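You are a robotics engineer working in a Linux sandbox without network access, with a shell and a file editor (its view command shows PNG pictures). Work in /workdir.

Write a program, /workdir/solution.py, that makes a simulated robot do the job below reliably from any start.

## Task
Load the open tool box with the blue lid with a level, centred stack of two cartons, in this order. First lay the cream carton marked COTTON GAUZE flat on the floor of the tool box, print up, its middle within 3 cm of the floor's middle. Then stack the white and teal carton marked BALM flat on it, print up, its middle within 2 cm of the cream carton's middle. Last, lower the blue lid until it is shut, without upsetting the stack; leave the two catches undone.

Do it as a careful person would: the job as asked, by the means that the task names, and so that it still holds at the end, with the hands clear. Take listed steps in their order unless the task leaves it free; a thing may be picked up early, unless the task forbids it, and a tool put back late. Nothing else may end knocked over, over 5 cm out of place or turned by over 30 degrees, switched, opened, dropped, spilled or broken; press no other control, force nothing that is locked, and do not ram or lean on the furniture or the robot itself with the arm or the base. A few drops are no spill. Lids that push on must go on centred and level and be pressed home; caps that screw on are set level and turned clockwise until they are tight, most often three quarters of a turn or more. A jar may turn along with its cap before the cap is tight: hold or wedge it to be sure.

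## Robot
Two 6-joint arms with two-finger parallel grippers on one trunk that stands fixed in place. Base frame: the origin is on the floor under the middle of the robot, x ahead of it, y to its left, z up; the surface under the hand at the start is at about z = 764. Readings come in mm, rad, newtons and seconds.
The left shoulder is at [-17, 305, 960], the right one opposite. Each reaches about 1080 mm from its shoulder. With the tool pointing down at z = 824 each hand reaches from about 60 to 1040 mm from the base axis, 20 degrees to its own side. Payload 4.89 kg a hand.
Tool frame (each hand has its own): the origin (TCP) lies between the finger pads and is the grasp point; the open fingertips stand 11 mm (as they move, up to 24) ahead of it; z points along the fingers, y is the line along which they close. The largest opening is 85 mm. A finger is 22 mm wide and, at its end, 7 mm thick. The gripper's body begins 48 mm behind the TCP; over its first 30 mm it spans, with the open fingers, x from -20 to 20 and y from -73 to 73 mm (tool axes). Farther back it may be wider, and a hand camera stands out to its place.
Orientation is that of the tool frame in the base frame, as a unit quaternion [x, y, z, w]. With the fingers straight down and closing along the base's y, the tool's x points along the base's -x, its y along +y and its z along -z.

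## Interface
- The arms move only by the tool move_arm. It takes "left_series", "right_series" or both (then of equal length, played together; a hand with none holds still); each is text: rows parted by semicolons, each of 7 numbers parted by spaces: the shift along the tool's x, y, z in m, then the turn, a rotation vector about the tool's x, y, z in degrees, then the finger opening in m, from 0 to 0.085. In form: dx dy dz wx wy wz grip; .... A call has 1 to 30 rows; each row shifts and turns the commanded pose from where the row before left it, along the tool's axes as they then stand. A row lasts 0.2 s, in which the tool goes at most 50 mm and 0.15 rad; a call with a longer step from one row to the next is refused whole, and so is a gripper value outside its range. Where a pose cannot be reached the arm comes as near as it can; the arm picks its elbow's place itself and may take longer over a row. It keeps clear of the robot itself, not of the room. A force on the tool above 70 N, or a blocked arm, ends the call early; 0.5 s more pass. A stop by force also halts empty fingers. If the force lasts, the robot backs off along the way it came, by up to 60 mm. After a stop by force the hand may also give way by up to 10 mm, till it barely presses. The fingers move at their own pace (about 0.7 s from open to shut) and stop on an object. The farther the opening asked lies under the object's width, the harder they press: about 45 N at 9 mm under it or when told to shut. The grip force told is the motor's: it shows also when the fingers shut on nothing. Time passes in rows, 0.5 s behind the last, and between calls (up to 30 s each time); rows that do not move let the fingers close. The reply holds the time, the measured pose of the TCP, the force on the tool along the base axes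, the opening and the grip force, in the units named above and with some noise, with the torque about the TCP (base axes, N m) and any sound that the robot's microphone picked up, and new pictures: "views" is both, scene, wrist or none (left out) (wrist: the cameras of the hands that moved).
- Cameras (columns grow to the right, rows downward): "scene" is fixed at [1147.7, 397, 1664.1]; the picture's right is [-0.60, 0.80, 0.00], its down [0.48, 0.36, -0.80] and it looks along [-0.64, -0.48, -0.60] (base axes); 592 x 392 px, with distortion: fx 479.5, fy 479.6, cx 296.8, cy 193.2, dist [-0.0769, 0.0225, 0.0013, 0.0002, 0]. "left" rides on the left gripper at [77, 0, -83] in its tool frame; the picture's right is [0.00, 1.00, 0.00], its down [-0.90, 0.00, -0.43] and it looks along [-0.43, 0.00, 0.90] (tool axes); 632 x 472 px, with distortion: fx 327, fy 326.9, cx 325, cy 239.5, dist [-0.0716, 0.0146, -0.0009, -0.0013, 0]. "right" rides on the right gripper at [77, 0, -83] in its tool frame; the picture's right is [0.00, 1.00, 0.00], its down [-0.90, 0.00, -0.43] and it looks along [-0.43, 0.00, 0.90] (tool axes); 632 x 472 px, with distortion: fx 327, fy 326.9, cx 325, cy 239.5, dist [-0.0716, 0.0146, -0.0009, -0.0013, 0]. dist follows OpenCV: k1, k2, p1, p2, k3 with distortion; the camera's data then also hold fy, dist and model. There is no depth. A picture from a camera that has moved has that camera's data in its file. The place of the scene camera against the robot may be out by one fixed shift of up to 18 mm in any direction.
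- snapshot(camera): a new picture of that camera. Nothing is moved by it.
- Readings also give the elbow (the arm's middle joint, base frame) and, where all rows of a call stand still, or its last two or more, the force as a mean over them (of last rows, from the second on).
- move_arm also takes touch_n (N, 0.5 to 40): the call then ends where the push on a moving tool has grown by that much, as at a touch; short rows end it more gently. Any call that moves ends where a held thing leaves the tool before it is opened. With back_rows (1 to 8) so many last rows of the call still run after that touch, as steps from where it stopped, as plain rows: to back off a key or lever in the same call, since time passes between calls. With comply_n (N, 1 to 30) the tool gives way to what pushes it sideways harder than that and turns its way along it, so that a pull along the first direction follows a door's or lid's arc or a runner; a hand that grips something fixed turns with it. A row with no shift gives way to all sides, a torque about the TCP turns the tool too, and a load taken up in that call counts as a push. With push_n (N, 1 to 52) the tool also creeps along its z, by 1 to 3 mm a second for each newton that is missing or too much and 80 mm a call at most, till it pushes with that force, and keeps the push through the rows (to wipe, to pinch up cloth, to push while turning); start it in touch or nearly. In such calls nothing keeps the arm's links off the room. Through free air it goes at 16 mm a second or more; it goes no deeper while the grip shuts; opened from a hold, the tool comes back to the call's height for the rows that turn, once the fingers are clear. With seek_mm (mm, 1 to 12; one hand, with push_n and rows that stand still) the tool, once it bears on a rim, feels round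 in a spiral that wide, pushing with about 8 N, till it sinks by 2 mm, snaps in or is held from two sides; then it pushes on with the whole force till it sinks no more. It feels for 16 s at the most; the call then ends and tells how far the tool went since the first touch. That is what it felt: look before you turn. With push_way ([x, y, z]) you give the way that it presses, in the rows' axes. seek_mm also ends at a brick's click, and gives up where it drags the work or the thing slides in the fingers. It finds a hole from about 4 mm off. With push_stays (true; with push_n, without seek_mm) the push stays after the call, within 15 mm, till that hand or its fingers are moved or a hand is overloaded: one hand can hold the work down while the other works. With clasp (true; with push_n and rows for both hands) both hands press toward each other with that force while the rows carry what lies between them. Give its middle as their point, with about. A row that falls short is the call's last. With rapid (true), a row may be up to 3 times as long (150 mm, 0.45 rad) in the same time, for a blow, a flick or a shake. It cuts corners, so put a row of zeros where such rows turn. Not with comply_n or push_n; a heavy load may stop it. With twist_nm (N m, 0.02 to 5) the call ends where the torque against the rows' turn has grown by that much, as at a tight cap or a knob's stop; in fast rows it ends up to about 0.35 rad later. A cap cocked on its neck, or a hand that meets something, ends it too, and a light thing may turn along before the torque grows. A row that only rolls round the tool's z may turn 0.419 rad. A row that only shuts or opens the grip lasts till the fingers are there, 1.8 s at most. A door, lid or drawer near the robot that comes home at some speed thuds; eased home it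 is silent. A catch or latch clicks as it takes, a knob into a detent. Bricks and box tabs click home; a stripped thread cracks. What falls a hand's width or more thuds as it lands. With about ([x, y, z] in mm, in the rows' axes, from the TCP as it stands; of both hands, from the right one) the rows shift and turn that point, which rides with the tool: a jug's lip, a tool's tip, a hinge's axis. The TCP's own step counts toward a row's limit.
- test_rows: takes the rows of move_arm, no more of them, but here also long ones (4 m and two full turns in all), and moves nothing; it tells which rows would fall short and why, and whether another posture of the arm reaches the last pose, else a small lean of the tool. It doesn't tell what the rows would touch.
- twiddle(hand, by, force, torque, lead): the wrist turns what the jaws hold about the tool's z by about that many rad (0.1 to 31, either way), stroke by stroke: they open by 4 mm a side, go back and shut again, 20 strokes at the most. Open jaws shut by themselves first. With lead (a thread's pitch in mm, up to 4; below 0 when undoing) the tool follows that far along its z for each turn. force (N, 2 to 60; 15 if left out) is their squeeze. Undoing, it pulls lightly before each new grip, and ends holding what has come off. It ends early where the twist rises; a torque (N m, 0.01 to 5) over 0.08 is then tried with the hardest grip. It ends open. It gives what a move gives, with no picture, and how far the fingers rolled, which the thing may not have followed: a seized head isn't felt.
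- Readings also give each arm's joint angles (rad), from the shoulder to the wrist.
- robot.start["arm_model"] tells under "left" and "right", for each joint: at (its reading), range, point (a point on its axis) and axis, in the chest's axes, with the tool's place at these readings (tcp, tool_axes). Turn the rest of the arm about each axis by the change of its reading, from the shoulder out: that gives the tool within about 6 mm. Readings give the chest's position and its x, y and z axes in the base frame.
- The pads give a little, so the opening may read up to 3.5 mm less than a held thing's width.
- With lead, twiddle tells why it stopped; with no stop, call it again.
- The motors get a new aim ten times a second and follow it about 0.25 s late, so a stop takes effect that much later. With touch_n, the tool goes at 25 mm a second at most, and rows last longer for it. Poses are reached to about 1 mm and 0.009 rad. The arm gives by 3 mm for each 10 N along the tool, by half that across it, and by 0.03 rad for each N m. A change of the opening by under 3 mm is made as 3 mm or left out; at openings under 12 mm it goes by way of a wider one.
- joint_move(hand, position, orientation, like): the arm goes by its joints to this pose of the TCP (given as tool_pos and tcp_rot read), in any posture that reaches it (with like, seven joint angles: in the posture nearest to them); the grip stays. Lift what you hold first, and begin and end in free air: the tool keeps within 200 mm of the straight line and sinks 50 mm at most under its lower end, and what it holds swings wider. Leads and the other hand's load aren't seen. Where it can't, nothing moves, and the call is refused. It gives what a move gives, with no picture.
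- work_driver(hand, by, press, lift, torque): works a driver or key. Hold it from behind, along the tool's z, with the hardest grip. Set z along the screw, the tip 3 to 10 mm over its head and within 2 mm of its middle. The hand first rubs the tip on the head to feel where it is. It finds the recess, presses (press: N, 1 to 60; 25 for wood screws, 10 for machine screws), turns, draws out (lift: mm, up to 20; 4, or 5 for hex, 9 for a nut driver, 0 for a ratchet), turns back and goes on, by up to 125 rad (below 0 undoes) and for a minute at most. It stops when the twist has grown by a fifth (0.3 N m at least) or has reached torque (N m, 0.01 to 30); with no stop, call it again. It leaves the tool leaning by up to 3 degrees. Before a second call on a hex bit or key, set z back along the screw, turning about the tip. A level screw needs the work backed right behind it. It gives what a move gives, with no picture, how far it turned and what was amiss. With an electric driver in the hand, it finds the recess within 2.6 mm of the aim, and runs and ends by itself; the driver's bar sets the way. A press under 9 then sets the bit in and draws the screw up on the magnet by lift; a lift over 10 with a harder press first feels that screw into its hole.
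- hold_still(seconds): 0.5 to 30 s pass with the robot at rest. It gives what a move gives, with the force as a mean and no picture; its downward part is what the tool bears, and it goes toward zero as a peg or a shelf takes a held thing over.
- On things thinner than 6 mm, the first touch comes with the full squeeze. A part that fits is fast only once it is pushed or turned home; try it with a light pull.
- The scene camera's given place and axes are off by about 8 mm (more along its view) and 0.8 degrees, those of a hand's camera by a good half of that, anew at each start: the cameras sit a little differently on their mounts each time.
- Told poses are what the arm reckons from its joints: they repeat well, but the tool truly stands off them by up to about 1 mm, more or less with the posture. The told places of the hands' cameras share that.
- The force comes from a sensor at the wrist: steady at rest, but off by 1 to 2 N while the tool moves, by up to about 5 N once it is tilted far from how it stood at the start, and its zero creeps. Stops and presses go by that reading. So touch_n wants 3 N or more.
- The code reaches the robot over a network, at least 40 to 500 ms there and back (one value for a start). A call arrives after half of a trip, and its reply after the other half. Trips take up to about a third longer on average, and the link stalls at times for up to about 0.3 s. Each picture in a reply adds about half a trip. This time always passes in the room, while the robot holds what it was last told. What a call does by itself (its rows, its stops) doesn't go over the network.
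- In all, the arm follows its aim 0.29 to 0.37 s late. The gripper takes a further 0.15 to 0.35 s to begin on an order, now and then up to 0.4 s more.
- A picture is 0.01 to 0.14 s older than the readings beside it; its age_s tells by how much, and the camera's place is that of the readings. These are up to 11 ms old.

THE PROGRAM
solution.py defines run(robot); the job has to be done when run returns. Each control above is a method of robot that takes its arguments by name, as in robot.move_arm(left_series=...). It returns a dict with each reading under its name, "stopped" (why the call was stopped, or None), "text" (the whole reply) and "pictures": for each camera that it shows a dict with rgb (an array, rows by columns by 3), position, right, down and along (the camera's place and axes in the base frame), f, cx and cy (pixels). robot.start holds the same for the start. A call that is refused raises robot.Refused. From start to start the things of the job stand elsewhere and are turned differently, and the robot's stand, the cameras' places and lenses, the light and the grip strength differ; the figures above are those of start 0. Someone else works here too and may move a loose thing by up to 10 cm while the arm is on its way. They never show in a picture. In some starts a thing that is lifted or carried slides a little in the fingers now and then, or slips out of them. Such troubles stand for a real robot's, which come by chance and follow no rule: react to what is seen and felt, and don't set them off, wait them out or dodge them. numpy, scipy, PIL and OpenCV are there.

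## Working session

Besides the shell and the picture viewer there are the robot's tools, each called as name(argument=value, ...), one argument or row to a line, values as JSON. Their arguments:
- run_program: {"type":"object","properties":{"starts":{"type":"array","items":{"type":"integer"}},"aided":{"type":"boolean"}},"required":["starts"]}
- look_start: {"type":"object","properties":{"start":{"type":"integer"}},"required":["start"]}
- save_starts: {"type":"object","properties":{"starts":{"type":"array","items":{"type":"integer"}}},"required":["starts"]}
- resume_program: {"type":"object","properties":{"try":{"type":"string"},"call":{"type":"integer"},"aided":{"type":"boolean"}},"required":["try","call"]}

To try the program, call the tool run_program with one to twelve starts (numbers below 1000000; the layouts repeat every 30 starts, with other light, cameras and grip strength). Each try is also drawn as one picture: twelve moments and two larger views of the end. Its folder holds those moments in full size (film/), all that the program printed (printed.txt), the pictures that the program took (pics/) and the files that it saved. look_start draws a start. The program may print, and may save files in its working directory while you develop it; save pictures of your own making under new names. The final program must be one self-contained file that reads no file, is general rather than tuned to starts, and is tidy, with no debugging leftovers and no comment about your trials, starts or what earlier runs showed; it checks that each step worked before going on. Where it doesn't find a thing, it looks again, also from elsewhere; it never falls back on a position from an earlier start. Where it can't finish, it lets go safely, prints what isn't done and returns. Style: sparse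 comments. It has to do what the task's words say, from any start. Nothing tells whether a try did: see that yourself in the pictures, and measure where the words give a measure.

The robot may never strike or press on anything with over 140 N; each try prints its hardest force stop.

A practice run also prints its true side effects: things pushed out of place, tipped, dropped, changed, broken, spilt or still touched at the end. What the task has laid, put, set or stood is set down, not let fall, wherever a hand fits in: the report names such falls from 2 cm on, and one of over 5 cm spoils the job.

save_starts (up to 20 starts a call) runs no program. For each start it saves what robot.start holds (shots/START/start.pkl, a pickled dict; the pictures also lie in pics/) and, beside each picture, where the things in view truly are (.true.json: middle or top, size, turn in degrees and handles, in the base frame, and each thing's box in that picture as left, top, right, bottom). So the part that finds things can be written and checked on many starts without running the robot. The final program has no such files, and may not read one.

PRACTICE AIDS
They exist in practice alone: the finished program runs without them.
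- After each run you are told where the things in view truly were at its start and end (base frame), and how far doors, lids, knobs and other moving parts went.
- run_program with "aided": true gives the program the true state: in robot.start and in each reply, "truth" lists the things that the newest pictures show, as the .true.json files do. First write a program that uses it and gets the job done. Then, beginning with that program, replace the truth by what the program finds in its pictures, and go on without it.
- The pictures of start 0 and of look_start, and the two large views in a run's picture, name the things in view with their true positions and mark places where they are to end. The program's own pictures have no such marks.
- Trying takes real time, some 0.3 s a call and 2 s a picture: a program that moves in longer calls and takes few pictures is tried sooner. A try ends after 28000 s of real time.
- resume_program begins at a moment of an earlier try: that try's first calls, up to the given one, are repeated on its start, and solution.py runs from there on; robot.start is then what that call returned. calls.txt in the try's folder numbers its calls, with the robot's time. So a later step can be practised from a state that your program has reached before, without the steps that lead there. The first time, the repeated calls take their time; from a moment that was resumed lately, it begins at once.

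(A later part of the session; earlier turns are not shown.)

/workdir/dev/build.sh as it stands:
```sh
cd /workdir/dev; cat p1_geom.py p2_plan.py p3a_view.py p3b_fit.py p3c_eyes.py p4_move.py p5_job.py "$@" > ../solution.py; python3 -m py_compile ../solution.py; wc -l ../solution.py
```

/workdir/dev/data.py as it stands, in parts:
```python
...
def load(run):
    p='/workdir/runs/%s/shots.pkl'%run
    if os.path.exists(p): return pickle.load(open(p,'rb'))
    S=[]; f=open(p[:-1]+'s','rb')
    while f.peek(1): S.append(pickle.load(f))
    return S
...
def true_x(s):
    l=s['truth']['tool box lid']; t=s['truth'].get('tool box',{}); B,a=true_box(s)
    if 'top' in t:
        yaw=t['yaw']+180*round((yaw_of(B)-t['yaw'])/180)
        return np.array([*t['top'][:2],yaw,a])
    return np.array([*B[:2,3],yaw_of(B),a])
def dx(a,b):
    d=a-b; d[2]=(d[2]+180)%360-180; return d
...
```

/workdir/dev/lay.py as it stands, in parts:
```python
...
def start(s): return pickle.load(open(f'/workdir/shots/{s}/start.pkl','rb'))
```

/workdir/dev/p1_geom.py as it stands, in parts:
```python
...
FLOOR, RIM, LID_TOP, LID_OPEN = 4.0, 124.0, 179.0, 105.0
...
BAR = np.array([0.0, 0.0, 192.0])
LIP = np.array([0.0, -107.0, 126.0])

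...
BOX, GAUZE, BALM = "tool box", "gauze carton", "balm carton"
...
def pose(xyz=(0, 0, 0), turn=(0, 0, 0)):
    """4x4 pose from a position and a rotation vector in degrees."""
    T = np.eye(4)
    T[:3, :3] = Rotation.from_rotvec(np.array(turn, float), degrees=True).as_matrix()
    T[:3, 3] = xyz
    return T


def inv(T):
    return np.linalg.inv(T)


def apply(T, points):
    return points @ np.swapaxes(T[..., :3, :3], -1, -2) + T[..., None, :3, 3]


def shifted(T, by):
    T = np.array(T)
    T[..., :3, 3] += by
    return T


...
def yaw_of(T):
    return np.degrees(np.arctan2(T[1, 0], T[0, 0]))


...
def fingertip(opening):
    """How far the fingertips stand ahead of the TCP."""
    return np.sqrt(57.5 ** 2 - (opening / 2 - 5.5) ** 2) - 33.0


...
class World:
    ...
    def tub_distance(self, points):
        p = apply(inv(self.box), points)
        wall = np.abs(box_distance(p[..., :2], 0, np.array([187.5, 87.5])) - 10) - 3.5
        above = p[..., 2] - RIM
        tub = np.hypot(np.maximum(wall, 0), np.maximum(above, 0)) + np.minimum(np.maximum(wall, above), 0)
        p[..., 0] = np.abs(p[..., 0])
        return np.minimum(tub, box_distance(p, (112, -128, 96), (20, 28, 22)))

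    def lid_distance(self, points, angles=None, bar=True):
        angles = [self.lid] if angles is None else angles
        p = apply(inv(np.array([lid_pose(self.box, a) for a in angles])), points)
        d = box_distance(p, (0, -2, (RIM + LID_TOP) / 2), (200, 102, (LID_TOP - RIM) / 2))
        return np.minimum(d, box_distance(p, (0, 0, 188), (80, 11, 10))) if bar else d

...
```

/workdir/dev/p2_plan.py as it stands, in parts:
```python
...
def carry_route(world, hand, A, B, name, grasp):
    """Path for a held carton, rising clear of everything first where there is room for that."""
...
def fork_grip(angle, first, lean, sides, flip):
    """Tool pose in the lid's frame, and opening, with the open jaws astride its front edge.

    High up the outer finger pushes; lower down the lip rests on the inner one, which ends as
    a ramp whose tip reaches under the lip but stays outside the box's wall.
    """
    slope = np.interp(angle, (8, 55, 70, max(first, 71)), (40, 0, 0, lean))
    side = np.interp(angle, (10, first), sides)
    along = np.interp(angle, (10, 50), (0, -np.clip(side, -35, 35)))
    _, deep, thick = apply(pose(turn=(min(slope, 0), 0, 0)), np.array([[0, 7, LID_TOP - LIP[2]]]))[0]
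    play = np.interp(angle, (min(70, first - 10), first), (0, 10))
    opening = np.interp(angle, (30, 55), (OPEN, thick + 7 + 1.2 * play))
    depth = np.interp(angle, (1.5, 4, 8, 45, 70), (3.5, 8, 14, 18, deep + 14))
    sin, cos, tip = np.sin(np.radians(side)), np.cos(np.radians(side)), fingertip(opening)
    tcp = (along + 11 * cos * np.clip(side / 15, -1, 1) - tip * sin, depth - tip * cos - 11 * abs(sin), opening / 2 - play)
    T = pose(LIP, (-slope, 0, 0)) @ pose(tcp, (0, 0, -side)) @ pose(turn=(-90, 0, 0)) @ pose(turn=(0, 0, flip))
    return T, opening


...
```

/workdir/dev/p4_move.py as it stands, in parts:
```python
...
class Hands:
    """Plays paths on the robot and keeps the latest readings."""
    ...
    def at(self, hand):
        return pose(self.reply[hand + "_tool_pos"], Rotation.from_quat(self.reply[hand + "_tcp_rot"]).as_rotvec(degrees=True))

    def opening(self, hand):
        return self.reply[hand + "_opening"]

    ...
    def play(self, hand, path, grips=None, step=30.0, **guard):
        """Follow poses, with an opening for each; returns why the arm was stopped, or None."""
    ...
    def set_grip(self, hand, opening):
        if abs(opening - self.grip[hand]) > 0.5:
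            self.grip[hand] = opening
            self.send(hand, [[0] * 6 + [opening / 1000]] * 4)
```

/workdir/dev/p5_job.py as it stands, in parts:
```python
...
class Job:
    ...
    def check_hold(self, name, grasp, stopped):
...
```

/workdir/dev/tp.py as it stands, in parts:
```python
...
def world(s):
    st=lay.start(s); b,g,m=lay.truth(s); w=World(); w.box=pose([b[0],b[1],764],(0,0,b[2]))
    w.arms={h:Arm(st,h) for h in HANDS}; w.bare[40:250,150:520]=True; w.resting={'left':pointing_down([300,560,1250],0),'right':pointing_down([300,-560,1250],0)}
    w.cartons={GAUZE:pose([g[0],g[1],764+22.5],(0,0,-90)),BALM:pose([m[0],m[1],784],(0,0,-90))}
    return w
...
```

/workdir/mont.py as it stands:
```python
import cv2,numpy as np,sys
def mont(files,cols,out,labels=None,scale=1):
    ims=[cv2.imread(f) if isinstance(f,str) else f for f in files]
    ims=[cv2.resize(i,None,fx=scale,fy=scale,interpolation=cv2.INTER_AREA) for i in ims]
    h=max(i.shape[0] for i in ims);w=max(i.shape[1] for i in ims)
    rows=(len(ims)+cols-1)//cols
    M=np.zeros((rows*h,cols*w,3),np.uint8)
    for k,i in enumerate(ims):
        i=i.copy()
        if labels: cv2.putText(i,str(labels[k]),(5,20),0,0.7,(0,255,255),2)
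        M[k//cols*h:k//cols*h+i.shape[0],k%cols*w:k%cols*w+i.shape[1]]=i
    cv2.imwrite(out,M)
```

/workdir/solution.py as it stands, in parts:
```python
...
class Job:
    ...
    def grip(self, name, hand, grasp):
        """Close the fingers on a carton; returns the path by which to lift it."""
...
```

run_program(
  starts=[6],
  aided=true,
)

```text
start 6: the program ran to its end; ended at 196 s after 62 calls; force stops 0; side effects: none; picture: runs/015_start6/film.png
truly, at the start (base frame, mm): gauze box middle [283.0, -84.0, 786.0], turned -90.0 degrees; tool box top [686.0, 4.0, 768.0], turned 174.0 degrees; balm box middle [348.0, 441.0, 784.0], turned -90.0 degrees; tool box lid middle [669.0, -170.0, 983.0], turned to 105.0 degrees (shut 0.0, open 105.0)
truly, at the end (base frame, mm): tool box lid middle [686.0, 7.0, 930.0], turned to -0.0 degrees (shut 0.0, open 105.0)
truly, parts that move: tool box lid turns from 0 (shut) to 105 (open) degrees: 105 at the start, -0 to 105 on the way, -0 at the end; right tool box catch turns from 0 (shut) to 100 (open) degrees: 100 at the start, 100 to 100 on the way, 100 at the end; left tool box catch turns from 0 (shut) to 100 (open) degrees: 100 at the start, 100 to 100 on the way, 100 at the end; spray bottle trigger turns from 0 (shut) to 20 (open) degrees: -0 at the start, -0 to -0 on the way, -0 at the end
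lid 105 19 ('left', 'fork')
Done.
```

run_program(
  starts=[8,9,11,13,14,15,16,17,22,23,24,25],
  aided=true,
)

```text
start 8: the program ran to its end; ended at 196 s after 60 calls; force stops 0; side effects: none; picture: runs/016_start8/film.png
truly, at the start (base frame, mm): gauze box middle [461.0, -60.0, 786.0], turned -90.0 degrees; tool box top [750.0, -40.0, 768.0], turned 180.0 degrees; balm box middle [267.0, 209.0, 784.0], turned -90.0 degrees; tool box lid middle [750.0, -215.0, 983.0], turned to 105.0 degrees (shut 0.0, open 105.0)
truly, at the end (base frame, mm): tool box lid middle [750.0, -38.0, 930.0], turned to -0.0 degrees (shut 0.0, open 105.0)
truly, parts that move: tool box lid turns from 0 (shut) to 105 (open) degrees: 105 at the start, -0 to 105 on the way, -0 at the end; right tool box catch turns from 0 (shut) to 100 (open) degrees: 100 at the start, 100 to 100 on the way, 100 at the end; left tool box catch turns from 0 (shut) to 100 (open) degrees: 100 at the start, 100 to 100 on the way, 100 at the end; spray bottle trigger turns from 0 (shut) to 20 (open) degrees: -0 at the start, -0 to -0 on the way, -0 at the end
lid 104 13 ('left', 'fork')
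Done.

start 9: the program ran to its end; ended at 239 s after 74 calls; force stops 0; side effects: none; picture: runs/016_start9/film.png
truly, at the start (base frame, mm): gauze box middle [302.0, -126.0, 786.0], turned -90.0 degrees; tool box top [713.0, -253.0, 768.0], turned 165.0 degrees; balm box middle [497.0, 221.0, 784.0], turned -90.0 degrees; tool box lid middle [667.0, -421.0, 983.0], turned to 105.0 degrees (shut 0.0, open 105.0)
truly, at the end (base frame, mm): gauze box middle [713.0, -252.0, 790.0], turned -15.0 degrees; balm box middle [713.0, -252.0, 833.0], turned -16.0 degrees; tool box lid middle [714.0, -250.0, 930.0], turned to -0.0 degrees (shut 0.0, open 105.0)
truly, parts that move: tool box lid turns from 0 (shut) to 105 (open) degrees: 105 at the start, -0 to 105 on the way, -0 at the end; right tool box catch turns from 0 (shut) to 100 (open) degrees: 100 at the start, 100 to 100 on the way, 100 at the end; left tool box catch turns from 0 (shut) to 100 (open) degrees: 100 at the start, 100 to 100 on the way, 100 at the end; spray bottle trigger turns from 0 (shut) to 20 (open) degrees: -0 at the start, -0 to -0 on the way, -0 at the end
Looking again: the gauze carton isn't where it was
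#12 find gauz (array([ 308., -207.,  787.]), 'print', 0)
lid 104 24 ('right', 'fork')
t 219+3.0  [ 735. -130.  953.] ['heard: thud']
Done.

start 11: the program ran to its end; ended at 196 s after 62 calls; force stops 0; side effects: none; picture: runs/016_start11/film.png
truly, at the start (base frame, mm): gauze box middle [428.0, 61.0, 786.0], turned -90.0 degrees; tool box top [750.0, -40.0, 768.0], turned 180.0 degrees; balm box middle [394.0, 474.0, 784.0], turned -90.0 degrees; tool box lid middle [750.0, -215.0, 983.0], turned to 105.0 degrees (shut 0.0, open 105.0)
truly, at the end (base frame, mm): tool box lid middle [750.0, -38.0, 930.0], turned to -0.0 degrees (shut 0.0, open 105.0)
truly, parts that move: tool box lid turns from 0 (shut) to 105 (open) degrees: 105 at the start, -0 to 105 on the way, -0 at the end; right tool box catch turns from 0 (shut) to 100 (open) degrees: 100 at the start, 100 to 100 on the way, 100 at the end; left tool box catch turns from 0 (shut) to 100 (open) degrees: 100 at the start, 100 to 100 on the way, 100 at the end; spray bottle trigger turns from 0 (shut) to 20 (open) degrees: -0 at the start, -0 to -0 on the way, -0 at the end
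lid 105 13 ('left', 'fork')
Done.

start 13: the program ran to its end; ended at 186 s after 61 calls; force stops 0; side effects: none; picture: runs/016_start13/film.png
truly, at the start (base frame, mm): gauze box middle [380.0, -136.0, 786.0], turned -90.0 degrees; tool box top [770.0, -77.0, 768.0], turned -177.0 degrees; balm box middle [271.0, 143.0, 784.0], turned -90.0 degrees; tool box lid middle [780.0, -252.0, 983.0], turned to 105.0 degrees (shut 0.0, open 105.0)
truly, at the end (base frame, mm): tool box lid middle [770.0, -74.0, 930.0], turned to -0.0 degrees (shut 0.0, open 105.0)
truly, parts that move: tool box lid turns from 0 (shut) to 105 (open) degrees: 105 at the start, -0 to 105 on the way, -0 at the end; right tool box catch turns from 0 (shut) to 100 (open) degrees: 100 at the start, 100 to 100 on the way, 100 at the end; left tool box catch turns from 0 (shut) to 100 (open) degrees: 100 at the start, 100 to 100 on the way, 100 at the end; spray bottle trigger turns from 0 (shut) to 20 (open) degrees: -0 at the start, -0 to -0 on the way, -0 at the end
lid 104 10 ('left', 'fork')
Done.

start 14: the program ran to its end; ended at 256 s after 88 calls; force stops 0; side effects: none; picture: runs/016_start14/film.png
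truly, at the start (base frame, mm): gauze box middle [292.0, -109.0, 786.0], turned -90.0 degrees; tool box top [664.0, -67.0, 768.0], turned -161.0 degrees; balm box middle [339.0, 216.0, 784.0], turned -90.0 degrees; tool box lid middle [722.0, -232.0, 983.0], turned to 105.0 degrees (shut 0.0, open 105.0); right tool box catch middle [514.0, 23.0, 855.0], turned to 100.0 degrees (shut 0.0, open 100.0)
truly, at the end (base frame, mm): gauze box middle [665.0, -67.0, 790.0], turned 19.0 degrees; balm box middle [664.0, -68.0, 833.0], turned 19.0 degrees; tool box lid middle [663.0, -64.0, 930.0], turned to -0.0 degrees (shut 0.0, open 105.0)
truly, parts that move: tool box lid turns from 0 (shut) to 105 (open) degrees: 105 at the start, -0 to 105 on the way, -0 at the end; right tool box catch turns from 0 (shut) to 100 (open) degrees: 100 at the start, 100 to 100 on the way, 100 at the end; left tool box catch turns from 0 (shut) to 100 (open) degrees: 100 at the start, 100 to 100 on the way, 100 at the end; spray bottle trigger turns from 0 (shut) to 20 (open) degrees: -0 at the start, -0 to -0 on the way, -0 at the end
Looking again: the gauze carton isn't where it was
#12 find gauz (array([376., -93., 786.]), 'print', 0)
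t 129+1.3 stopped in row 5 (left hand): the held t [339. 217. 872.] 
Looking again: the balm carton slipped out of the fingers
#21 find balm (array([340., 216., 783.]), 'print', 0)
lid 105 28 ('right', 'fork')
Done.

start 15: the program ran to its end; ended at 190 s after 62 calls; force stops 0; side effects: none; picture: runs/016_start15/film.png
truly, at the start (base frame, mm): gauze box middle [269.0, -67.0, 786.0], turned -90.0 degrees; tool box top [646.0, 8.0, 768.0], turned -170.0 degrees; balm box middle [276.0, 147.0, 784.0], turned -90.0 degrees; tool box lid middle [676.0, -164.0, 983.0], turned to 105.0 degrees (shut 0.0, open 105.0); right tool box catch middle [513.0, 121.0, 855.0], turned to 100.0 degrees (shut 0.0, open 100.0)
truly, at the end (base frame, mm): tool box lid middle [646.0, 11.0, 930.0], turned to -0.0 degrees (shut 0.0, open 105.0)
truly, parts that move: tool box lid turns from 0 (shut) to 105 (open) degrees: 105 at the start, -0 to 105 on the way, -0 at the end; right tool box catch turns from 0 (shut) to 100 (open) degrees: 100 at the start, 100 to 100 on the way, 100 at the end; left tool box catch turns from 0 (shut) to 100 (open) degrees: 100 at the start, 100 to 100 on the way, 100 at the end; spray bottle trigger turns from 0 (shut) to 20 (open) degrees: -0 at the start, -0 to -0 on the way, -0 at the end
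lid 105 28 ('left', 'fork')
Done.

start 16: the program ran to its end; ended at 229 s after 70 calls; force stops 0; side effects: none; picture: runs/016_start16/film.png
truly, at the start (base frame, mm): gauze box middle [327.0, -151.0, 786.0], turned -90.0 degrees; tool box top [750.0, -140.0, 768.0], turned 180.0 degrees; balm box middle [283.0, 236.0, 784.0], turned -90.0 degrees; tool box lid middle [750.0, -315.0, 983.0], turned to 105.0 degrees (shut 0.0, open 105.0)
truly, at the end (base frame, mm): gauze box middle [748.0, -141.0, 790.0], turned 180.0 degrees; balm box middle [747.0, -140.0, 833.0], turned 180.0 degrees; tool box lid middle [750.0, -137.0, 930.0], turned to -0.0 degrees (shut 0.0, open 105.0)
truly, parts that move: tool box lid turns from 0 (shut) to 105 (open) degrees: 105 at the start, -0 to 105 on the way, -0 at the end; right tool box catch turns from 0 (shut) to 100 (open) degrees: 100 at the start, 100 to 100 on the way, 100 at the end; left tool box catch turns from 0 (shut) to 100 (open) degrees: 100 at the start, 100 to 100 on the way, 100 at the end; spray bottle trigger turns from 0 (shut) to 20 (open) degrees: -0 at the start, -0 to -0 on the way, -0 at the end
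Looking again: the gauze carton isn't where it was
#12 find gauz (array([ 379., -221.,  786.]), 'print', 1)
lid 104 6 ('right', 'fork')
Done.

start 17: the program ran to its end; ended at 212 s after 75 calls; force stops 0; side effects: none; picture: runs/016_start17/film.png
truly, at the start (base frame, mm): gauze box middle [322.0, 76.0, 786.0], turned -90.0 degrees; tool box top [666.0, -65.0, 768.0], turned 173.0 degrees; balm box middle [254.0, 294.0, 784.0], turned -90.0 degrees; tool box lid middle [645.0, -238.0, 983.0], turned to 105.0 degrees (shut 0.0, open 105.0)
truly, at the end (base frame, mm): tool box lid middle [666.0, -62.0, 930.0], turned to -0.0 degrees (shut 0.0, open 105.0)
truly, parts that move: tool box lid turns from 0 (shut) to 105 (open) degrees: 105 at the start, -0 to 105 on the way, -0 at the end; right tool box catch turns from 0 (shut) to 100 (open) degrees: 100 at the start, 100 to 100 on the way, 100 at the end; left tool box catch turns from 0 (shut) to 100 (open) degrees: 100 at the start, 100 to 100 on the way, 100 at the end; spray bottle trigger turns from 0 (shut) to 20 (open) degrees: -0 at the start, -0 to -0 on the way, -0 at the end
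t 49+3.8 stopped in row 17 (left hand): the held  [376.  52. 968.] ['heard: thud']
Looking again: the gauze carton slipped out of the fingers
#13 find gauz (array([360.,  59., 786.]), 'print', 0)
lid 105 31 ('left', 'fork')
Done.

start 22: the program ran to its end; ended at 247 s after 76 calls; force stops 0; side effects: none; picture: runs/016_start22/film.png
truly, at the start (base frame, mm): gauze box middle [361.0, -214.0, 786.0], turned -90.0 degrees; tool box top [700.0, -200.0, 768.0], turned 175.0 degrees; balm box middle [325.0, 253.0, 784.0], turned -90.0 degrees; tool box lid middle [684.0, -374.0, 983.0], turned to 105.0 degrees (shut 0.0, open 105.0)
truly, at the end (base frame, mm): gauze box middle [699.0, -201.0, 790.0], turned -5.0 degrees; balm box middle [700.0, -200.0, 833.0], turned -5.0 degrees; tool box lid middle [700.0, -197.0, 930.0], turned to -0.0 degrees (shut 0.0, open 105.0)
truly, parts that move: tool box lid turns from 0 (shut) to 105 (open) degrees: 105 at the start, -0 to 105 on the way, -0 at the end; right tool box catch turns from 0 (shut) to 100 (open) degrees: 100 at the start, 100 to 100 on the way, 100 at the end; left tool box catch turns from 0 (shut) to 100 (open) degrees: 100 at the start, 100 to 100 on the way, 100 at the end; spray bottle trigger turns from 0 (shut) to 20 (open) degrees: -0 at the start, -0 to -0 on the way, -0 at the end
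Looking again: the hand met something on its way to the gauze carton
#12 find gauz (array([ 304., -158.,  786.]), 'print', 0)
lid 105 18 ('right', 'fork')
Done.

start 23: the program ran to its end; ended at 270 s after 79 calls; force stops 0; side effects: none; picture: runs/016_start23/film.png
truly, at the start (base frame, mm): gauze box middle [293.0, -35.0, 786.0], turned -90.0 degrees; tool box top [689.0, -15.0, 768.0], turned 177.0 degrees; balm box middle [430.0, 475.0, 784.0], turned -90.0 degrees; tool box lid middle [680.0, -189.0, 983.0], turned to 105.0 degrees (shut 0.0, open 105.0); right tool box catch middle [584.0, 125.0, 855.0], turned to 100.0 degrees (shut 0.0, open 100.0)
truly, at the end (base frame, mm): tool box lid middle [689.0, -12.0, 930.0], turned to -0.0 degrees (shut 0.0, open 105.0)
truly, parts that move: tool box lid turns from 0 (shut) to 105 (open) degrees: 105 at the start, -0 to 105 on the way, -0 at the end; right tool box catch turns from 0 (shut) to 100 (open) degrees: 100 at the start, 100 to 100 on the way, 100 at the end; left tool box catch turns from 0 (shut) to 100 (open) degrees: 100 at the start, 100 to 100 on the way, 100 at the end; spray bottle trigger turns from 0 (shut) to 20 (open) degrees: -0 at the start, -0 to -0 on the way, -0 at the end
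t 58+4.1 stopped in row 13 (left hand): the held  [ 319.  -20. 1057.] ['heard: thud']
Looking again: the gauze carton slipped out of the fingers
#13 find gauz (array([301., -30., 786.]), 'print', 0)
lid 105 32 ('left', 'fork')
Done.

start 24: the program ran to its end; ended at 184 s after 61 calls; force stops 0; side effects: none; picture: runs/016_start24/film.png
truly, at the start (base frame, mm): gauze box middle [423.0, -120.0, 786.0], turned -90.0 degrees; tool box top [750.0, -90.0, 768.0], turned 180.0 degrees; balm box middle [314.0, 202.0, 784.0], turned -90.0 degrees; tool box lid middle [750.0, -265.0, 983.0], turned to 105.0 degrees (shut 0.0, open 105.0)
truly, at the end (base frame, mm): tool box lid middle [750.0, -87.0, 930.0], turned to -0.0 degrees (shut 0.0, open 105.0)
truly, parts that move: tool box lid turns from 0 (shut) to 105 (open) degrees: 105 at the start, -0 to 105 on the way, -0 at the end; right tool box catch turns from 0 (shut) to 100 (open) degrees: 100 at the start, 100 to 100 on the way, 100 at the end; left tool box catch turns from 0 (shut) to 100 (open) degrees: 100 at the start, 100 to 100 on the way, 100 at the end; spray bottle trigger turns from 0 (shut) to 20 (open) degrees: -0 at the start, -0 to -0 on the way, -0 at the end
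lid 105 10 ('left', 'fork')
Done.

start 25: the program ran to its end; ended at 190 s after 60 calls; force stops 0; side effects: none; picture: runs/016_start25/film.png
truly, at the start (base frame, mm): gauze box middle [286.0, 101.0, 786.0], turned -90.0 degrees; tool box top [750.0, -40.0, 768.0], turned 180.0 degrees; balm box middle [432.0, 160.0, 784.0], turned -90.0 degrees; tool box lid middle [750.0, -215.0, 983.0], turned to 105.0 degrees (shut 0.0, open 105.0)
truly, at the end (base frame, mm): tool box lid middle [750.0, -37.0, 930.0], turned to -0.0 degrees (shut 0.0, open 105.0)
truly, parts that move: tool box lid turns from 0 (shut) to 105 (open) degrees: 105 at the start, -0 to 105 on the way, -0 at the end; right tool box catch turns from 0 (shut) to 100 (open) degrees: 100 at the start, 100 to 100 on the way, 100 at the end; left tool box catch turns from 0 (shut) to 100 (open) degrees: 100 at the start, 100 to 100 on the way, 100 at the end; spray bottle trigger turns from 0 (shut) to 20 (open) degrees: -0 at the start, -0 to -0 on the way, -0 at the end
lid 105 13 ('left', 'fork')
t 170+3.0  [741.  84. 953.] ['heard: thud']
Done.
```

```bash
cd /workdir/dev && cat > rep.py <<'E'
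exec(open('data.py').read())
for d in sorted(glob.glob('/workdir/runs/%s_*'%sys.argv[1]),key=lambda p:int(p.split('start')[1])):
    run=os.path.basename(d); S=load(run); s=S[-1]; t=s['truth']
    if not t: continue
    x=true_x(s); g=np.array(t['gauze box']['centre']); b=np.array(t['balm box']['centre'])
    print(run,'gauze',(g[:2]-x[:2]),g[2],t['gauze box']['tilt'],'balm',(b-g),t['balm box']['tilt'],'lid',x[3],'boxerr',dx(np.r_[s['box'][:2,3],yaw_of(s['box']),0],x)[:3].round(1),'local y err %.1f'%((s['box'][:2,3]-x[:2])@s['box'][:2,1]))
E
python3 rep.py 016; tail -12 ../runs/016_start25/calls.txt;  tail -12 ../runs/016_start9/calls.txt; ls ../runs/016_start9
```

```text
016_start8 gauze [-2.  0.] 790.0 0 balm [ 0.  0. 43.] 0 lid -0.0 boxerr [-1.9 -0.4 -0.1] local y err 0.4
016_start9 gauze [0. 1.] 790.0 0 balm [ 0.  0. 43.] 0 lid -0.0 boxerr [-1.7 -0.5 -0.5] local y err 1.0
016_start11 gauze [2. 1.] 790.0 0 balm [ 1.  1. 43.] 0 lid -0.0 boxerr [ 0.4 -0.8 -0.2] local y err 0.8
016_start13 gauze [-1. -2.] 790.0 0 balm [ 0.  0. 43.] 0 lid -0.0 boxerr [-1.4 -1.8 -0.1] local y err 1.8
016_start14 gauze [1. 0.] 790.0 0 balm [-1. -1. 43.] 0 lid -0.0 boxerr [-0.1 -0.3  0.2] local y err 0.2
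016_start15 gauze [ 0. -1.] 790.0 0 balm [ 0.  1. 43.] 0 lid -0.0 boxerr [-0.5 -0.7 -0.4] local y err 0.6
016_start16 gauze [-2. -1.] 790.0 0 balm [-1.  1. 43.] 0 lid -0.0 boxerr [-0.4 -1.2 -0.1] local y err 1.2
016_start17 gauze [1. 0.] 790.0 0 balm [-2. -1. 43.] 0 lid -0.0 boxerr [-1.7 -0.6 -0.1] local y err 0.8
016_start22 gauze [-1. -1.] 790.0 0 balm [ 1.  1. 43.] 0 lid -0.0 boxerr [-1.5 -1.2 -0.4] local y err 1.3
016_start23 gauze [-1. -2.] 790.0 0 balm [ 0.  0. 43.] 0 lid -0.0 boxerr [-1.7 -0.3 -0. ] local y err 0.4
016_start24 gauze [2. 0.] 790.0 0 balm [ 1. -1. 43.] 0 lid -0.0 boxerr [ 0.4  0.5 -0.2] local y err -0.5
016_start25 gauze [0. 1.] 790.0 0 balm [ 1.  1. 43.] 0 lid -0.0 boxerr [-0.5 -0.2 -0.1] local y err 0.2
49 142.9 s snapshot
50 144.2 s move_arm
51 148.9 s move_arm
52 156.7 s move_arm
53 164.0 s move_arm
54 169.8 s move_arm
55 172.8 s move_arm
56 178.3 s move_arm
57 178.5 s snapshot
58 182.8 s move_arm
59 183.0 s snapshot
60 190.1 s move_arm
63 193.4 s snapshot
64 194.6 s move_arm
65 199.0 s move_arm
66 206.7 s move_arm
67 213.7 s move_arm
68 219.2 s move_arm
69 222.2 s move_arm
70 228.9 s move_arm
71 229.1 s snapshot
72 233.9 s move_arm
73 234.0 s snapshot
74 239.0 s move_arm
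calls.txt
film
film.png
pics
printed.txt
shots.pks
solution.py
```

```bash
cd /workdir/dev && cat p1_geom.py p4_move.py > ../solution.py && cat >> ../solution.py <<'E'
def run(robot):
    h=Hands(robot); hand='left'; h.grip[hand]=85
    def st():
        r=robot.snapshot(camera=hand)
        l=[x for x in r['truth'] if x['name']=='tool box lid']
        print(h.at(hand)[:3,3].round(1),h.reply[hand+'_wrist_force'],l and l[0]['now'],[l for l in h.reply['text'].split('\n') if 'heard' in l])
    print(robot.start['stopped']); st()
    for k in range(6):
        h.play(hand,[h.at(hand)@pose((0,0,-1.5))]); st()
E
```

```text
(no output)
```

resume_program(
  try="016_start25",
  call=54,
  aided=true,
)

```text
start 25: the program ran to its end; ended at 180 s after 13 calls; force stops 0; side effects: none; picture: runs/017_start25/film.png
truly, at the start (base frame, mm): gauze box middle [286.0, 101.0, 786.0], turned -90.0 degrees; tool box top [750.0, -40.0, 768.0], turned 180.0 degrees; balm box middle [432.0, 160.0, 784.0], turned -90.0 degrees; tool box lid middle [750.0, -215.0, 983.0], turned to 105.0 degrees (shut 0.0, open 105.0)
truly, at the end (base frame, mm): tool box lid middle [750.0, -37.0, 930.0], turned to -0.0 degrees (shut 0.0, open 105.0); left tool box catch middle [862.0, 94.0, 855.0], turned to 100.0 degrees (shut 0.0, open 100.0); right tool box catch middle [638.0, 95.0, 855.0], turned to 100.0 degrees (shut 0.0, open 100.0); tool box middle [750.0, -40.0, 826.0], turned 180.0 degrees; rubber mallet middle [660.0, 250.0, 793.0], turned 6.0 degrees; sponge middle [980.0, 320.0, 780.0]; white foot panel middle [670.0, 429.0, 778.0], turned 86.0 degrees
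truly, parts that move: tool box lid turns from 0 (shut) to 105 (open) degrees: 105 at the start, -0 to 105 on the way, -0 at the end; right tool box catch turns from 0 (shut) to 100 (open) degrees: 100 at the start, 100 to 100 on the way, 100 at the end; left tool box catch turns from 0 (shut) to 100 (open) degrees: 100 at the start, 100 to 100 on the way, 100 at the end; spray bottle trigger turns from 0 (shut) to 20 (open) degrees: -0 at the start, -0 to -0 on the way, -0 at the end
None
[758.   49.  925.2] [0.0, 5.8, 1.5] 1.1 []
[756.9  48.8 924.9] [0.5, 2.7, -1.5] -0.0 ['heard: thud']
[756.9  49.5 926.1] [0.3, 2.9, -1.5] -0.0 []
[756.5  50.6 927. ] [0.3, 2.7, -1.7] -0.0 []
[755.2  52.2 928. ] [0.2, 2.5, -1.6] -0.0 []
[755.1  53.1 928.8] [0.2, 2.3, -1.8] -0.0 []
[754.9  53.9 929.9] [0.3, 2.5, -1.8] -0.0 []
```

```bash
cd /workdir/dev && cat p1_geom.py p4_move.py > ../solution.py && cat >> ../solution.py <<'E'
def run(robot):
    np.set_printoptions(precision=1,suppress=True)
    h=Hands(robot); hand='left'; h.grip[hand]=85
    B=pose((750,-40,764),(0,0,180))
    def st():
        r=robot.snapshot(camera=hand)
        l=[x for x in r['truth'] if x['name']=='tool box lid']
        T=inv(B)@h.at(hand); o=h.opening(hand)
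        P=apply(T,np.array([(x,s*(o/2+t),fingertip(o)) for s in(-1,1) for t in (0,7) for x in(-11,11)])); P=P[np.argsort(P[:,2])[:4]]
        print(o,P.ravel(),h.reply[hand+'_wrist_force'],l and l[0]['now'],[l for l in h.reply['text'].split('\n') if 'heard' in l])
    st(); print((inv(B)@h.at(hand))[:3,:3].round(2).tolist())
    for k in range(5):
        h.play(hand,[shifted(h.at(hand),(0,0,-1.5))]); st()
    for k in range(4):
        h.play(hand,[shifted(h.at(hand),(0,1,0))]); st()
E
grep -n "def fork_grip" -A18 p2_plan.py | head -5
```

```text
275:def fork_grip(angle, first, lean, sides, flip):
276-    """Tool pose in the lid's frame, and opening, with the open jaws astride its front edge.
277-
278-    High up the outer finger pushes; lower down the lip rests on the inner one, which ends as
279-    a ramp whose tip reaches under the lip but stays outside the box's wall.
```

resume_program(
  try="016_start25",
  call=54,
  aided=true,
)

```text
start 25: the program ran to its end; ended at 184 s after 19 calls; force stops 0; side effects: tool box lid is still touched; picture: runs/018_start25/film.png
truly, at the start (base frame, mm): gauze box middle [286.0, 101.0, 786.0], turned -90.0 degrees; tool box top [750.0, -40.0, 768.0], turned 180.0 degrees; balm box middle [432.0, 160.0, 784.0], turned -90.0 degrees; tool box lid middle [750.0, -215.0, 983.0], turned to 105.0 degrees (shut 0.0, open 105.0)
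truly, at the end (base frame, mm): tool box lid middle [750.0, -38.0, 930.0], turned to -0.0 degrees (shut 0.0, open 105.0); left tool box catch middle [862.0, 94.0, 855.0], turned to 100.0 degrees (shut 0.0, open 100.0); right tool box catch middle [638.0, 94.0, 855.0], turned to 100.0 degrees (shut 0.0, open 100.0); tool box middle [750.0, -40.0, 826.0], turned 180.0 degrees; rubber mallet middle [660.0, 250.0, 793.0], turned 6.0 degrees; sponge middle [980.0, 320.0, 780.0]; white foot panel middle [670.0, 429.0, 778.0], turned 86.0 degrees
truly, parts that move: tool box lid turns from 0 (shut) to 105 (open) degrees: 105 at the start, -0 to 105 on the way, -0 at the end; left tool box catch turns from 0 (shut) to 100 (open) degrees: 100 at the start, 100 to 100 on the way, 100 at the end; right tool box catch turns from 0 (shut) to 100 (open) degrees: 100 at the start, 100 to 100 on the way, 100 at the end
84.0 [  -1.5 -108.4  113.9  -22.2 -114.2  118.6   -1.5 -104.   119.4  -22.2
 -109.8  124. ] [0.0, 5.8, 1.5] 1.1 []
[[-0.94, -0.0, -0.34], [-0.26, 0.63, 0.73], [0.21, 0.78, -0.59]]
84.0 [  -1.3 -108.7  113.   -22.  -114.5  117.6   -1.3 -104.3  118.5  -22.
 -110.1  123.1] [1.8, 6.0, 1.5] 1.1 []
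84.5 [  -1.9 -109.2  111.   -22.6 -115.   115.8   -1.9 -104.8  116.5  -22.6
 -110.6  121.2] [1.8, 7.1, 1.6] 1.0 []
85.3 [  -2.1 -109.5  109.9  -22.8 -115.3  114.7   -2.1 -105.1  115.4  -22.8
 -110.9  120.1] [1.5, 7.4, 2.5] 1.0 []
84.0 [  -1.3 -108.2  108.2  -22.1 -114.   112.9   -1.3 -103.8  113.7  -22.
 -109.6  118.4] [-0.2, 5.3, 0.2] -0.0 ['heard: thud']
83.2 [  -1.6 -105.9  107.   -22.3 -111.7  111.7   -1.6 -101.6  112.5  -22.3
 -107.4  117.2] [0.8, 2.7, 1.8] -0.0 []
83.2 [  -1.3 -106.1  107.1  -22.  -111.9  111.7   -1.3 -101.7  112.6  -22.
 -107.6  117.2] [0.4, 1.7, 1.5] -0.0 []
83.7 [  -1.4 -107.2  106.8  -22.1 -113.   111.5   -1.4 -102.9  112.3  -22.1
 -108.7  117. ] [0.9, -0.1, 1.8] -0.0 []
83.2 [  -1.7 -108.7  106.8  -22.4 -114.5  111.4   -1.7 -104.4  112.3  -22.4
 -110.2  116.9] [0.0, 1.1, 1.4] -0.0 []
83.7 [  -1.4 -109.3  106.5  -22.1 -115.1  111.1   -1.4 -105.   112.   -22.1
 -110.8  116.6] [0.8, 0.8, 2.6] -0.0 []
```

```bash
cd /workdir/dev && cat p1_geom.py p4_move.py > ../solution.py && cat >> ../solution.py <<'E'
def run(robot):
    np.set_printoptions(precision=1,suppress=True)
    h=Hands(robot); hand='left'; h.grip[hand]=85
    B=pose((750,-40,764),(0,0,180))
    h.play(hand,[h.at(hand)@pose((0,0,-25))])
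    T0=inv(B)@h.at(hand)
    R=pose(turn=(-25,0,0))@pose(turn=(-90,0,0))
    if R[:3,0]@T0[:3,0]<0: R=R@pose(turn=(0,0,180))
    s=1 if R[2,1]<0 else -1
    tip=np.array([0,s*42.5,11])
    def at(x,y,z): return B@shifted(R,np.array([x,y,z])-R[:3,:3]@tip)
    for x,z in [(0,z) for z in (104,110,114,118,121,124,127,131,136,142)]+[(65,z) for z in (112,118,124,131)]:
        h.play(hand,[at(x,-122,z)])
        st=h.play(hand,[at(x,-97,z)],step=1.0,touch_n=3)
        print(x,z,apply(inv(B)@h.at(hand),tip[None])[0],bool(st),h.reply[hand+'_wrist_force'])
        h.play(hand,[at(x,-122,z)])
    print([x for x in robot.snapshot(camera=hand)['truth'] if 'tool box' in x['name']][:2])
E
```

```text
(no output)
```

resume_program(
  try="016_start25",
  call=54,
  aided=true,
)

```text
start 25: the program ran to its end; ended at 245 s after 45 calls; force stops 0; side effects: none; picture: runs/019_start25/film.png
truly, at the start (base frame, mm): gauze box middle [286.0, 101.0, 786.0], turned -90.0 degrees; tool box top [750.0, -40.0, 768.0], turned 180.0 degrees; balm box middle [432.0, 160.0, 784.0], turned -90.0 degrees; tool box lid middle [750.0, -215.0, 983.0], turned to 105.0 degrees (shut 0.0, open 105.0)
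truly, at the end (base frame, mm): tool box lid middle [750.0, -38.0, 930.0], turned to -0.0 degrees (shut 0.0, open 105.0); right tool box catch middle [638.0, 94.0, 855.0], turned to 100.0 degrees (shut 0.0, open 100.0); tool box middle [750.0, -40.0, 826.0], turned -180.0 degrees; left tool box catch middle [862.0, 94.0, 855.0], turned to 100.0 degrees (shut 0.0, open 100.0); rubber mallet middle [660.0, 250.0, 793.0], turned 6.0 degrees; white foot panel middle [670.0, 429.0, 778.0], turned 86.0 degrees; sponge middle [980.0, 320.0, 780.0]
truly, parts that move: tool box lid turns from 0 (shut) to 105 (open) degrees: 105 at the start, -0 to 105 on the way, -0 at the end; left tool box catch turns from 0 (shut) to 100 (open) degrees: 100 at the start, 100 to 100 on the way, 100 at the end; right tool box catch turns from 0 (shut) to 100 (open) degrees: 100 at the start, 100 to 100 on the way, 100 at the end
0 104 [  -1. -102.  105.] True [0.2, 3.9, -1.2]
0 110 [  -0.5 -102.1  109.4] True [1.1, 4.6, -1.1]
0 114 [   0.9 -102.4  112.8] True [0.6, 4.2, -1.2]
0 118 [   0.7 -102.4  115.8] True [1.1, 4.2, -1.3]
0 121 [   0.4 -102.6  119.8] True [0.8, 4.2, -1.1]
0 124 [  -0.1 -102.8  122.6] True [0.6, 4.2, -1.4]
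0 127 [   0.4 -107.5  124.8] True [0.7, 4.3, -1.7]
0 131 [   0.1 -108.9  129.3] True [0.7, 4.2, -1.6]
0 136 [   0.1 -108.8  134.1] True [0.8, 4.0, -1.3]
0 142 [  -0.2 -100.9  141.1] True [0.3, 3.8, -0.9]
65 112 [  55.2 -102.   117.3] True [0.1, 3.9, -1.2]
65 118 [  63.1 -102.1  117.6] True [1.1, 4.1, -1.4]
65 124 [  64.1 -102.4  121.3] True [0.7, 3.8, -1.3]
65 131 [  64.5 -102.2  127.8] True [0.6, 3.6, -1.1]
[{'name': 'tool box lid', 'centre': [750.0, -38.0, 930.0], 'handles': [[750.0, 67.0, 895.0]], 'moves': 'turns', 'axis': [1.0, 0.0, 0.0], 'pivot': [750.0, -146.0, 889.0], 'now': -0.0, 'shut_open': [0.0, 105.0]}, {'name': 'right tool box catch', 'centre': [638.0, 94.0, 855.0], 'handles': [[638.0, 111.0, 846.0]], 'moves': 'turns', 'axis': [-1.0, 0.0, 0.0], 'pivot': [638.0, 67.0, 867.0], 'now': 100.0, 'shut_open': [0.0, 100.0]}]
```

```bash
cd /workdir/dev && python3 - <<'E'
s=open('p1_geom.py').read()
s=s.replace("LIP = np.array([0.0, -107.0, 126.0])","LIP = np.array([0.0, -109.0, 125.0])")
s=s.replace("np.array([187.5, 87.5])) - 10) - 3.5","np.array([184, 86.5])) - 10) - 5")
s=s.replace("(0, -2, (RIM + LID_TOP) / 2), (200, 102,","(0, -1, (RIM + LID_TOP) / 2), (200, 103,")
open('p1_geom.py','w').write(s)
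s=open('p2_plan.py').read()
s=s.replace("np.array([[0, 7, LID_TOP - LIP[2]]])","np.array([[0, 9, LID_TOP - LIP[2]]])").replace("(3.5, 8, 14, 18, deep + 14)","(3.8, 9, 16, 20, deep + 14)")
open('p2_plan.py','w').write(s)
E
cat tl4.py tp.py | head -40
cat > drop.py <<'E'
_carry=Job.carry; DROPS=[np.random.choice([GAUZE,BALM])]
def carry(self,name,grasp,first,goal):
    if DROPS and DROPS[0]==name:
        DROPS.pop()
        path=carry_route(self.world,self.hand,first,goal,name,grasp)
        c=(inv(self.world.box)@path@inv(grasp))[:,:3,3]
        ks=np.flatnonzero((np.abs(c[:,0])<290)&(np.abs(c[:,1])<190)); k=np.random.choice(ks)
        self.hands.play(self.hand,[first,*path[:k+1]],step=25); self.hands.set_grip(self.hand,85)
        print('DROP',name[:4],c[k].round())
        return self.check_hold(name,grasp,None)
    return _carry(self,name,grasp,first,goal)
Job.carry=carry
def shut(self): self.shut=True
Job.shut_lid=shut
E
sh build.sh dbg.py drop.py
```

```text
exec(open('dev/tp.py').read().split("if __name__")[0])
for s in range(30):
    w=world(s); w.cartons={}; t=time.time()
    P=lid_plans(w,[]); p=P[0] if P else None
    print(s,sum(p[1]=='fork' for p in P),sum(p[1]=='bar' for p in P),p and (p[0][0],p[1],getattr(p[2],'keywords',None) and list(p[2].keywords.values())[1:] or p[2](0)[0][:3,2].round(2).tolist()),'%.1f'%(time.time()-t))
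import sys,time; sys.path.insert(0,'/workdir/dev')
exec(open('dev/p1_geom.py').read()+open('dev/p2_plan.py').read())
import lay
def world(s):
    st=lay.start(s); b,g,m=lay.truth(s); w=World(); w.box=pose([b[0],b[1],764],(0,0,b[2]))
    w.arms={h:Arm(st,h) for h in HANDS}; w.bare[40:250,150:520]=True; w.resting={'left':pointing_down([300,560,1250],0),'right':pointing_down([300,-560,1250],0)}
    w.cartons={GAUZE:pose([g[0],g[1],764+22.5],(0,0,-90)),BALM:pose([m[0],m[1],784],(0,0,-90))}
    return w
def show(w,n,r):
    if r is None: return 'NONE'
    h,G,goal=r; o=release_opening(grasp_width(n,G))
    return '%s tilt %3.0f off %3.0f yaw %4.0f room %2.0f/%2.0f'%(h[0],np.degrees(np.arcsin(-G[2,0])),G[0,3],rotvec(inv(w.box)@goal)[2],w.room(h,(w.cartons[n]@G)[None],o,n)[0],w.room(h,(goal@G)[None],o,n)[0])
if __name__=='__main__':
  for s in range(30):
    w=world(s); t=time.time()
    goals=final_goals(w,GAUZE)
    r=next(transfers(w,GAUZE,goals,[]),None); o=show(w,GAUZE,r)
    w.cartons[GAUZE]=r[2] if r else goals[0][0]
    r=next(transfers(w,BALM,final_goals(w,BALM),[]),None)
    print(s,o,'|',show(w,BALM,r),'%.1f'%(time.time()-t))
1577 ../solution.py
```

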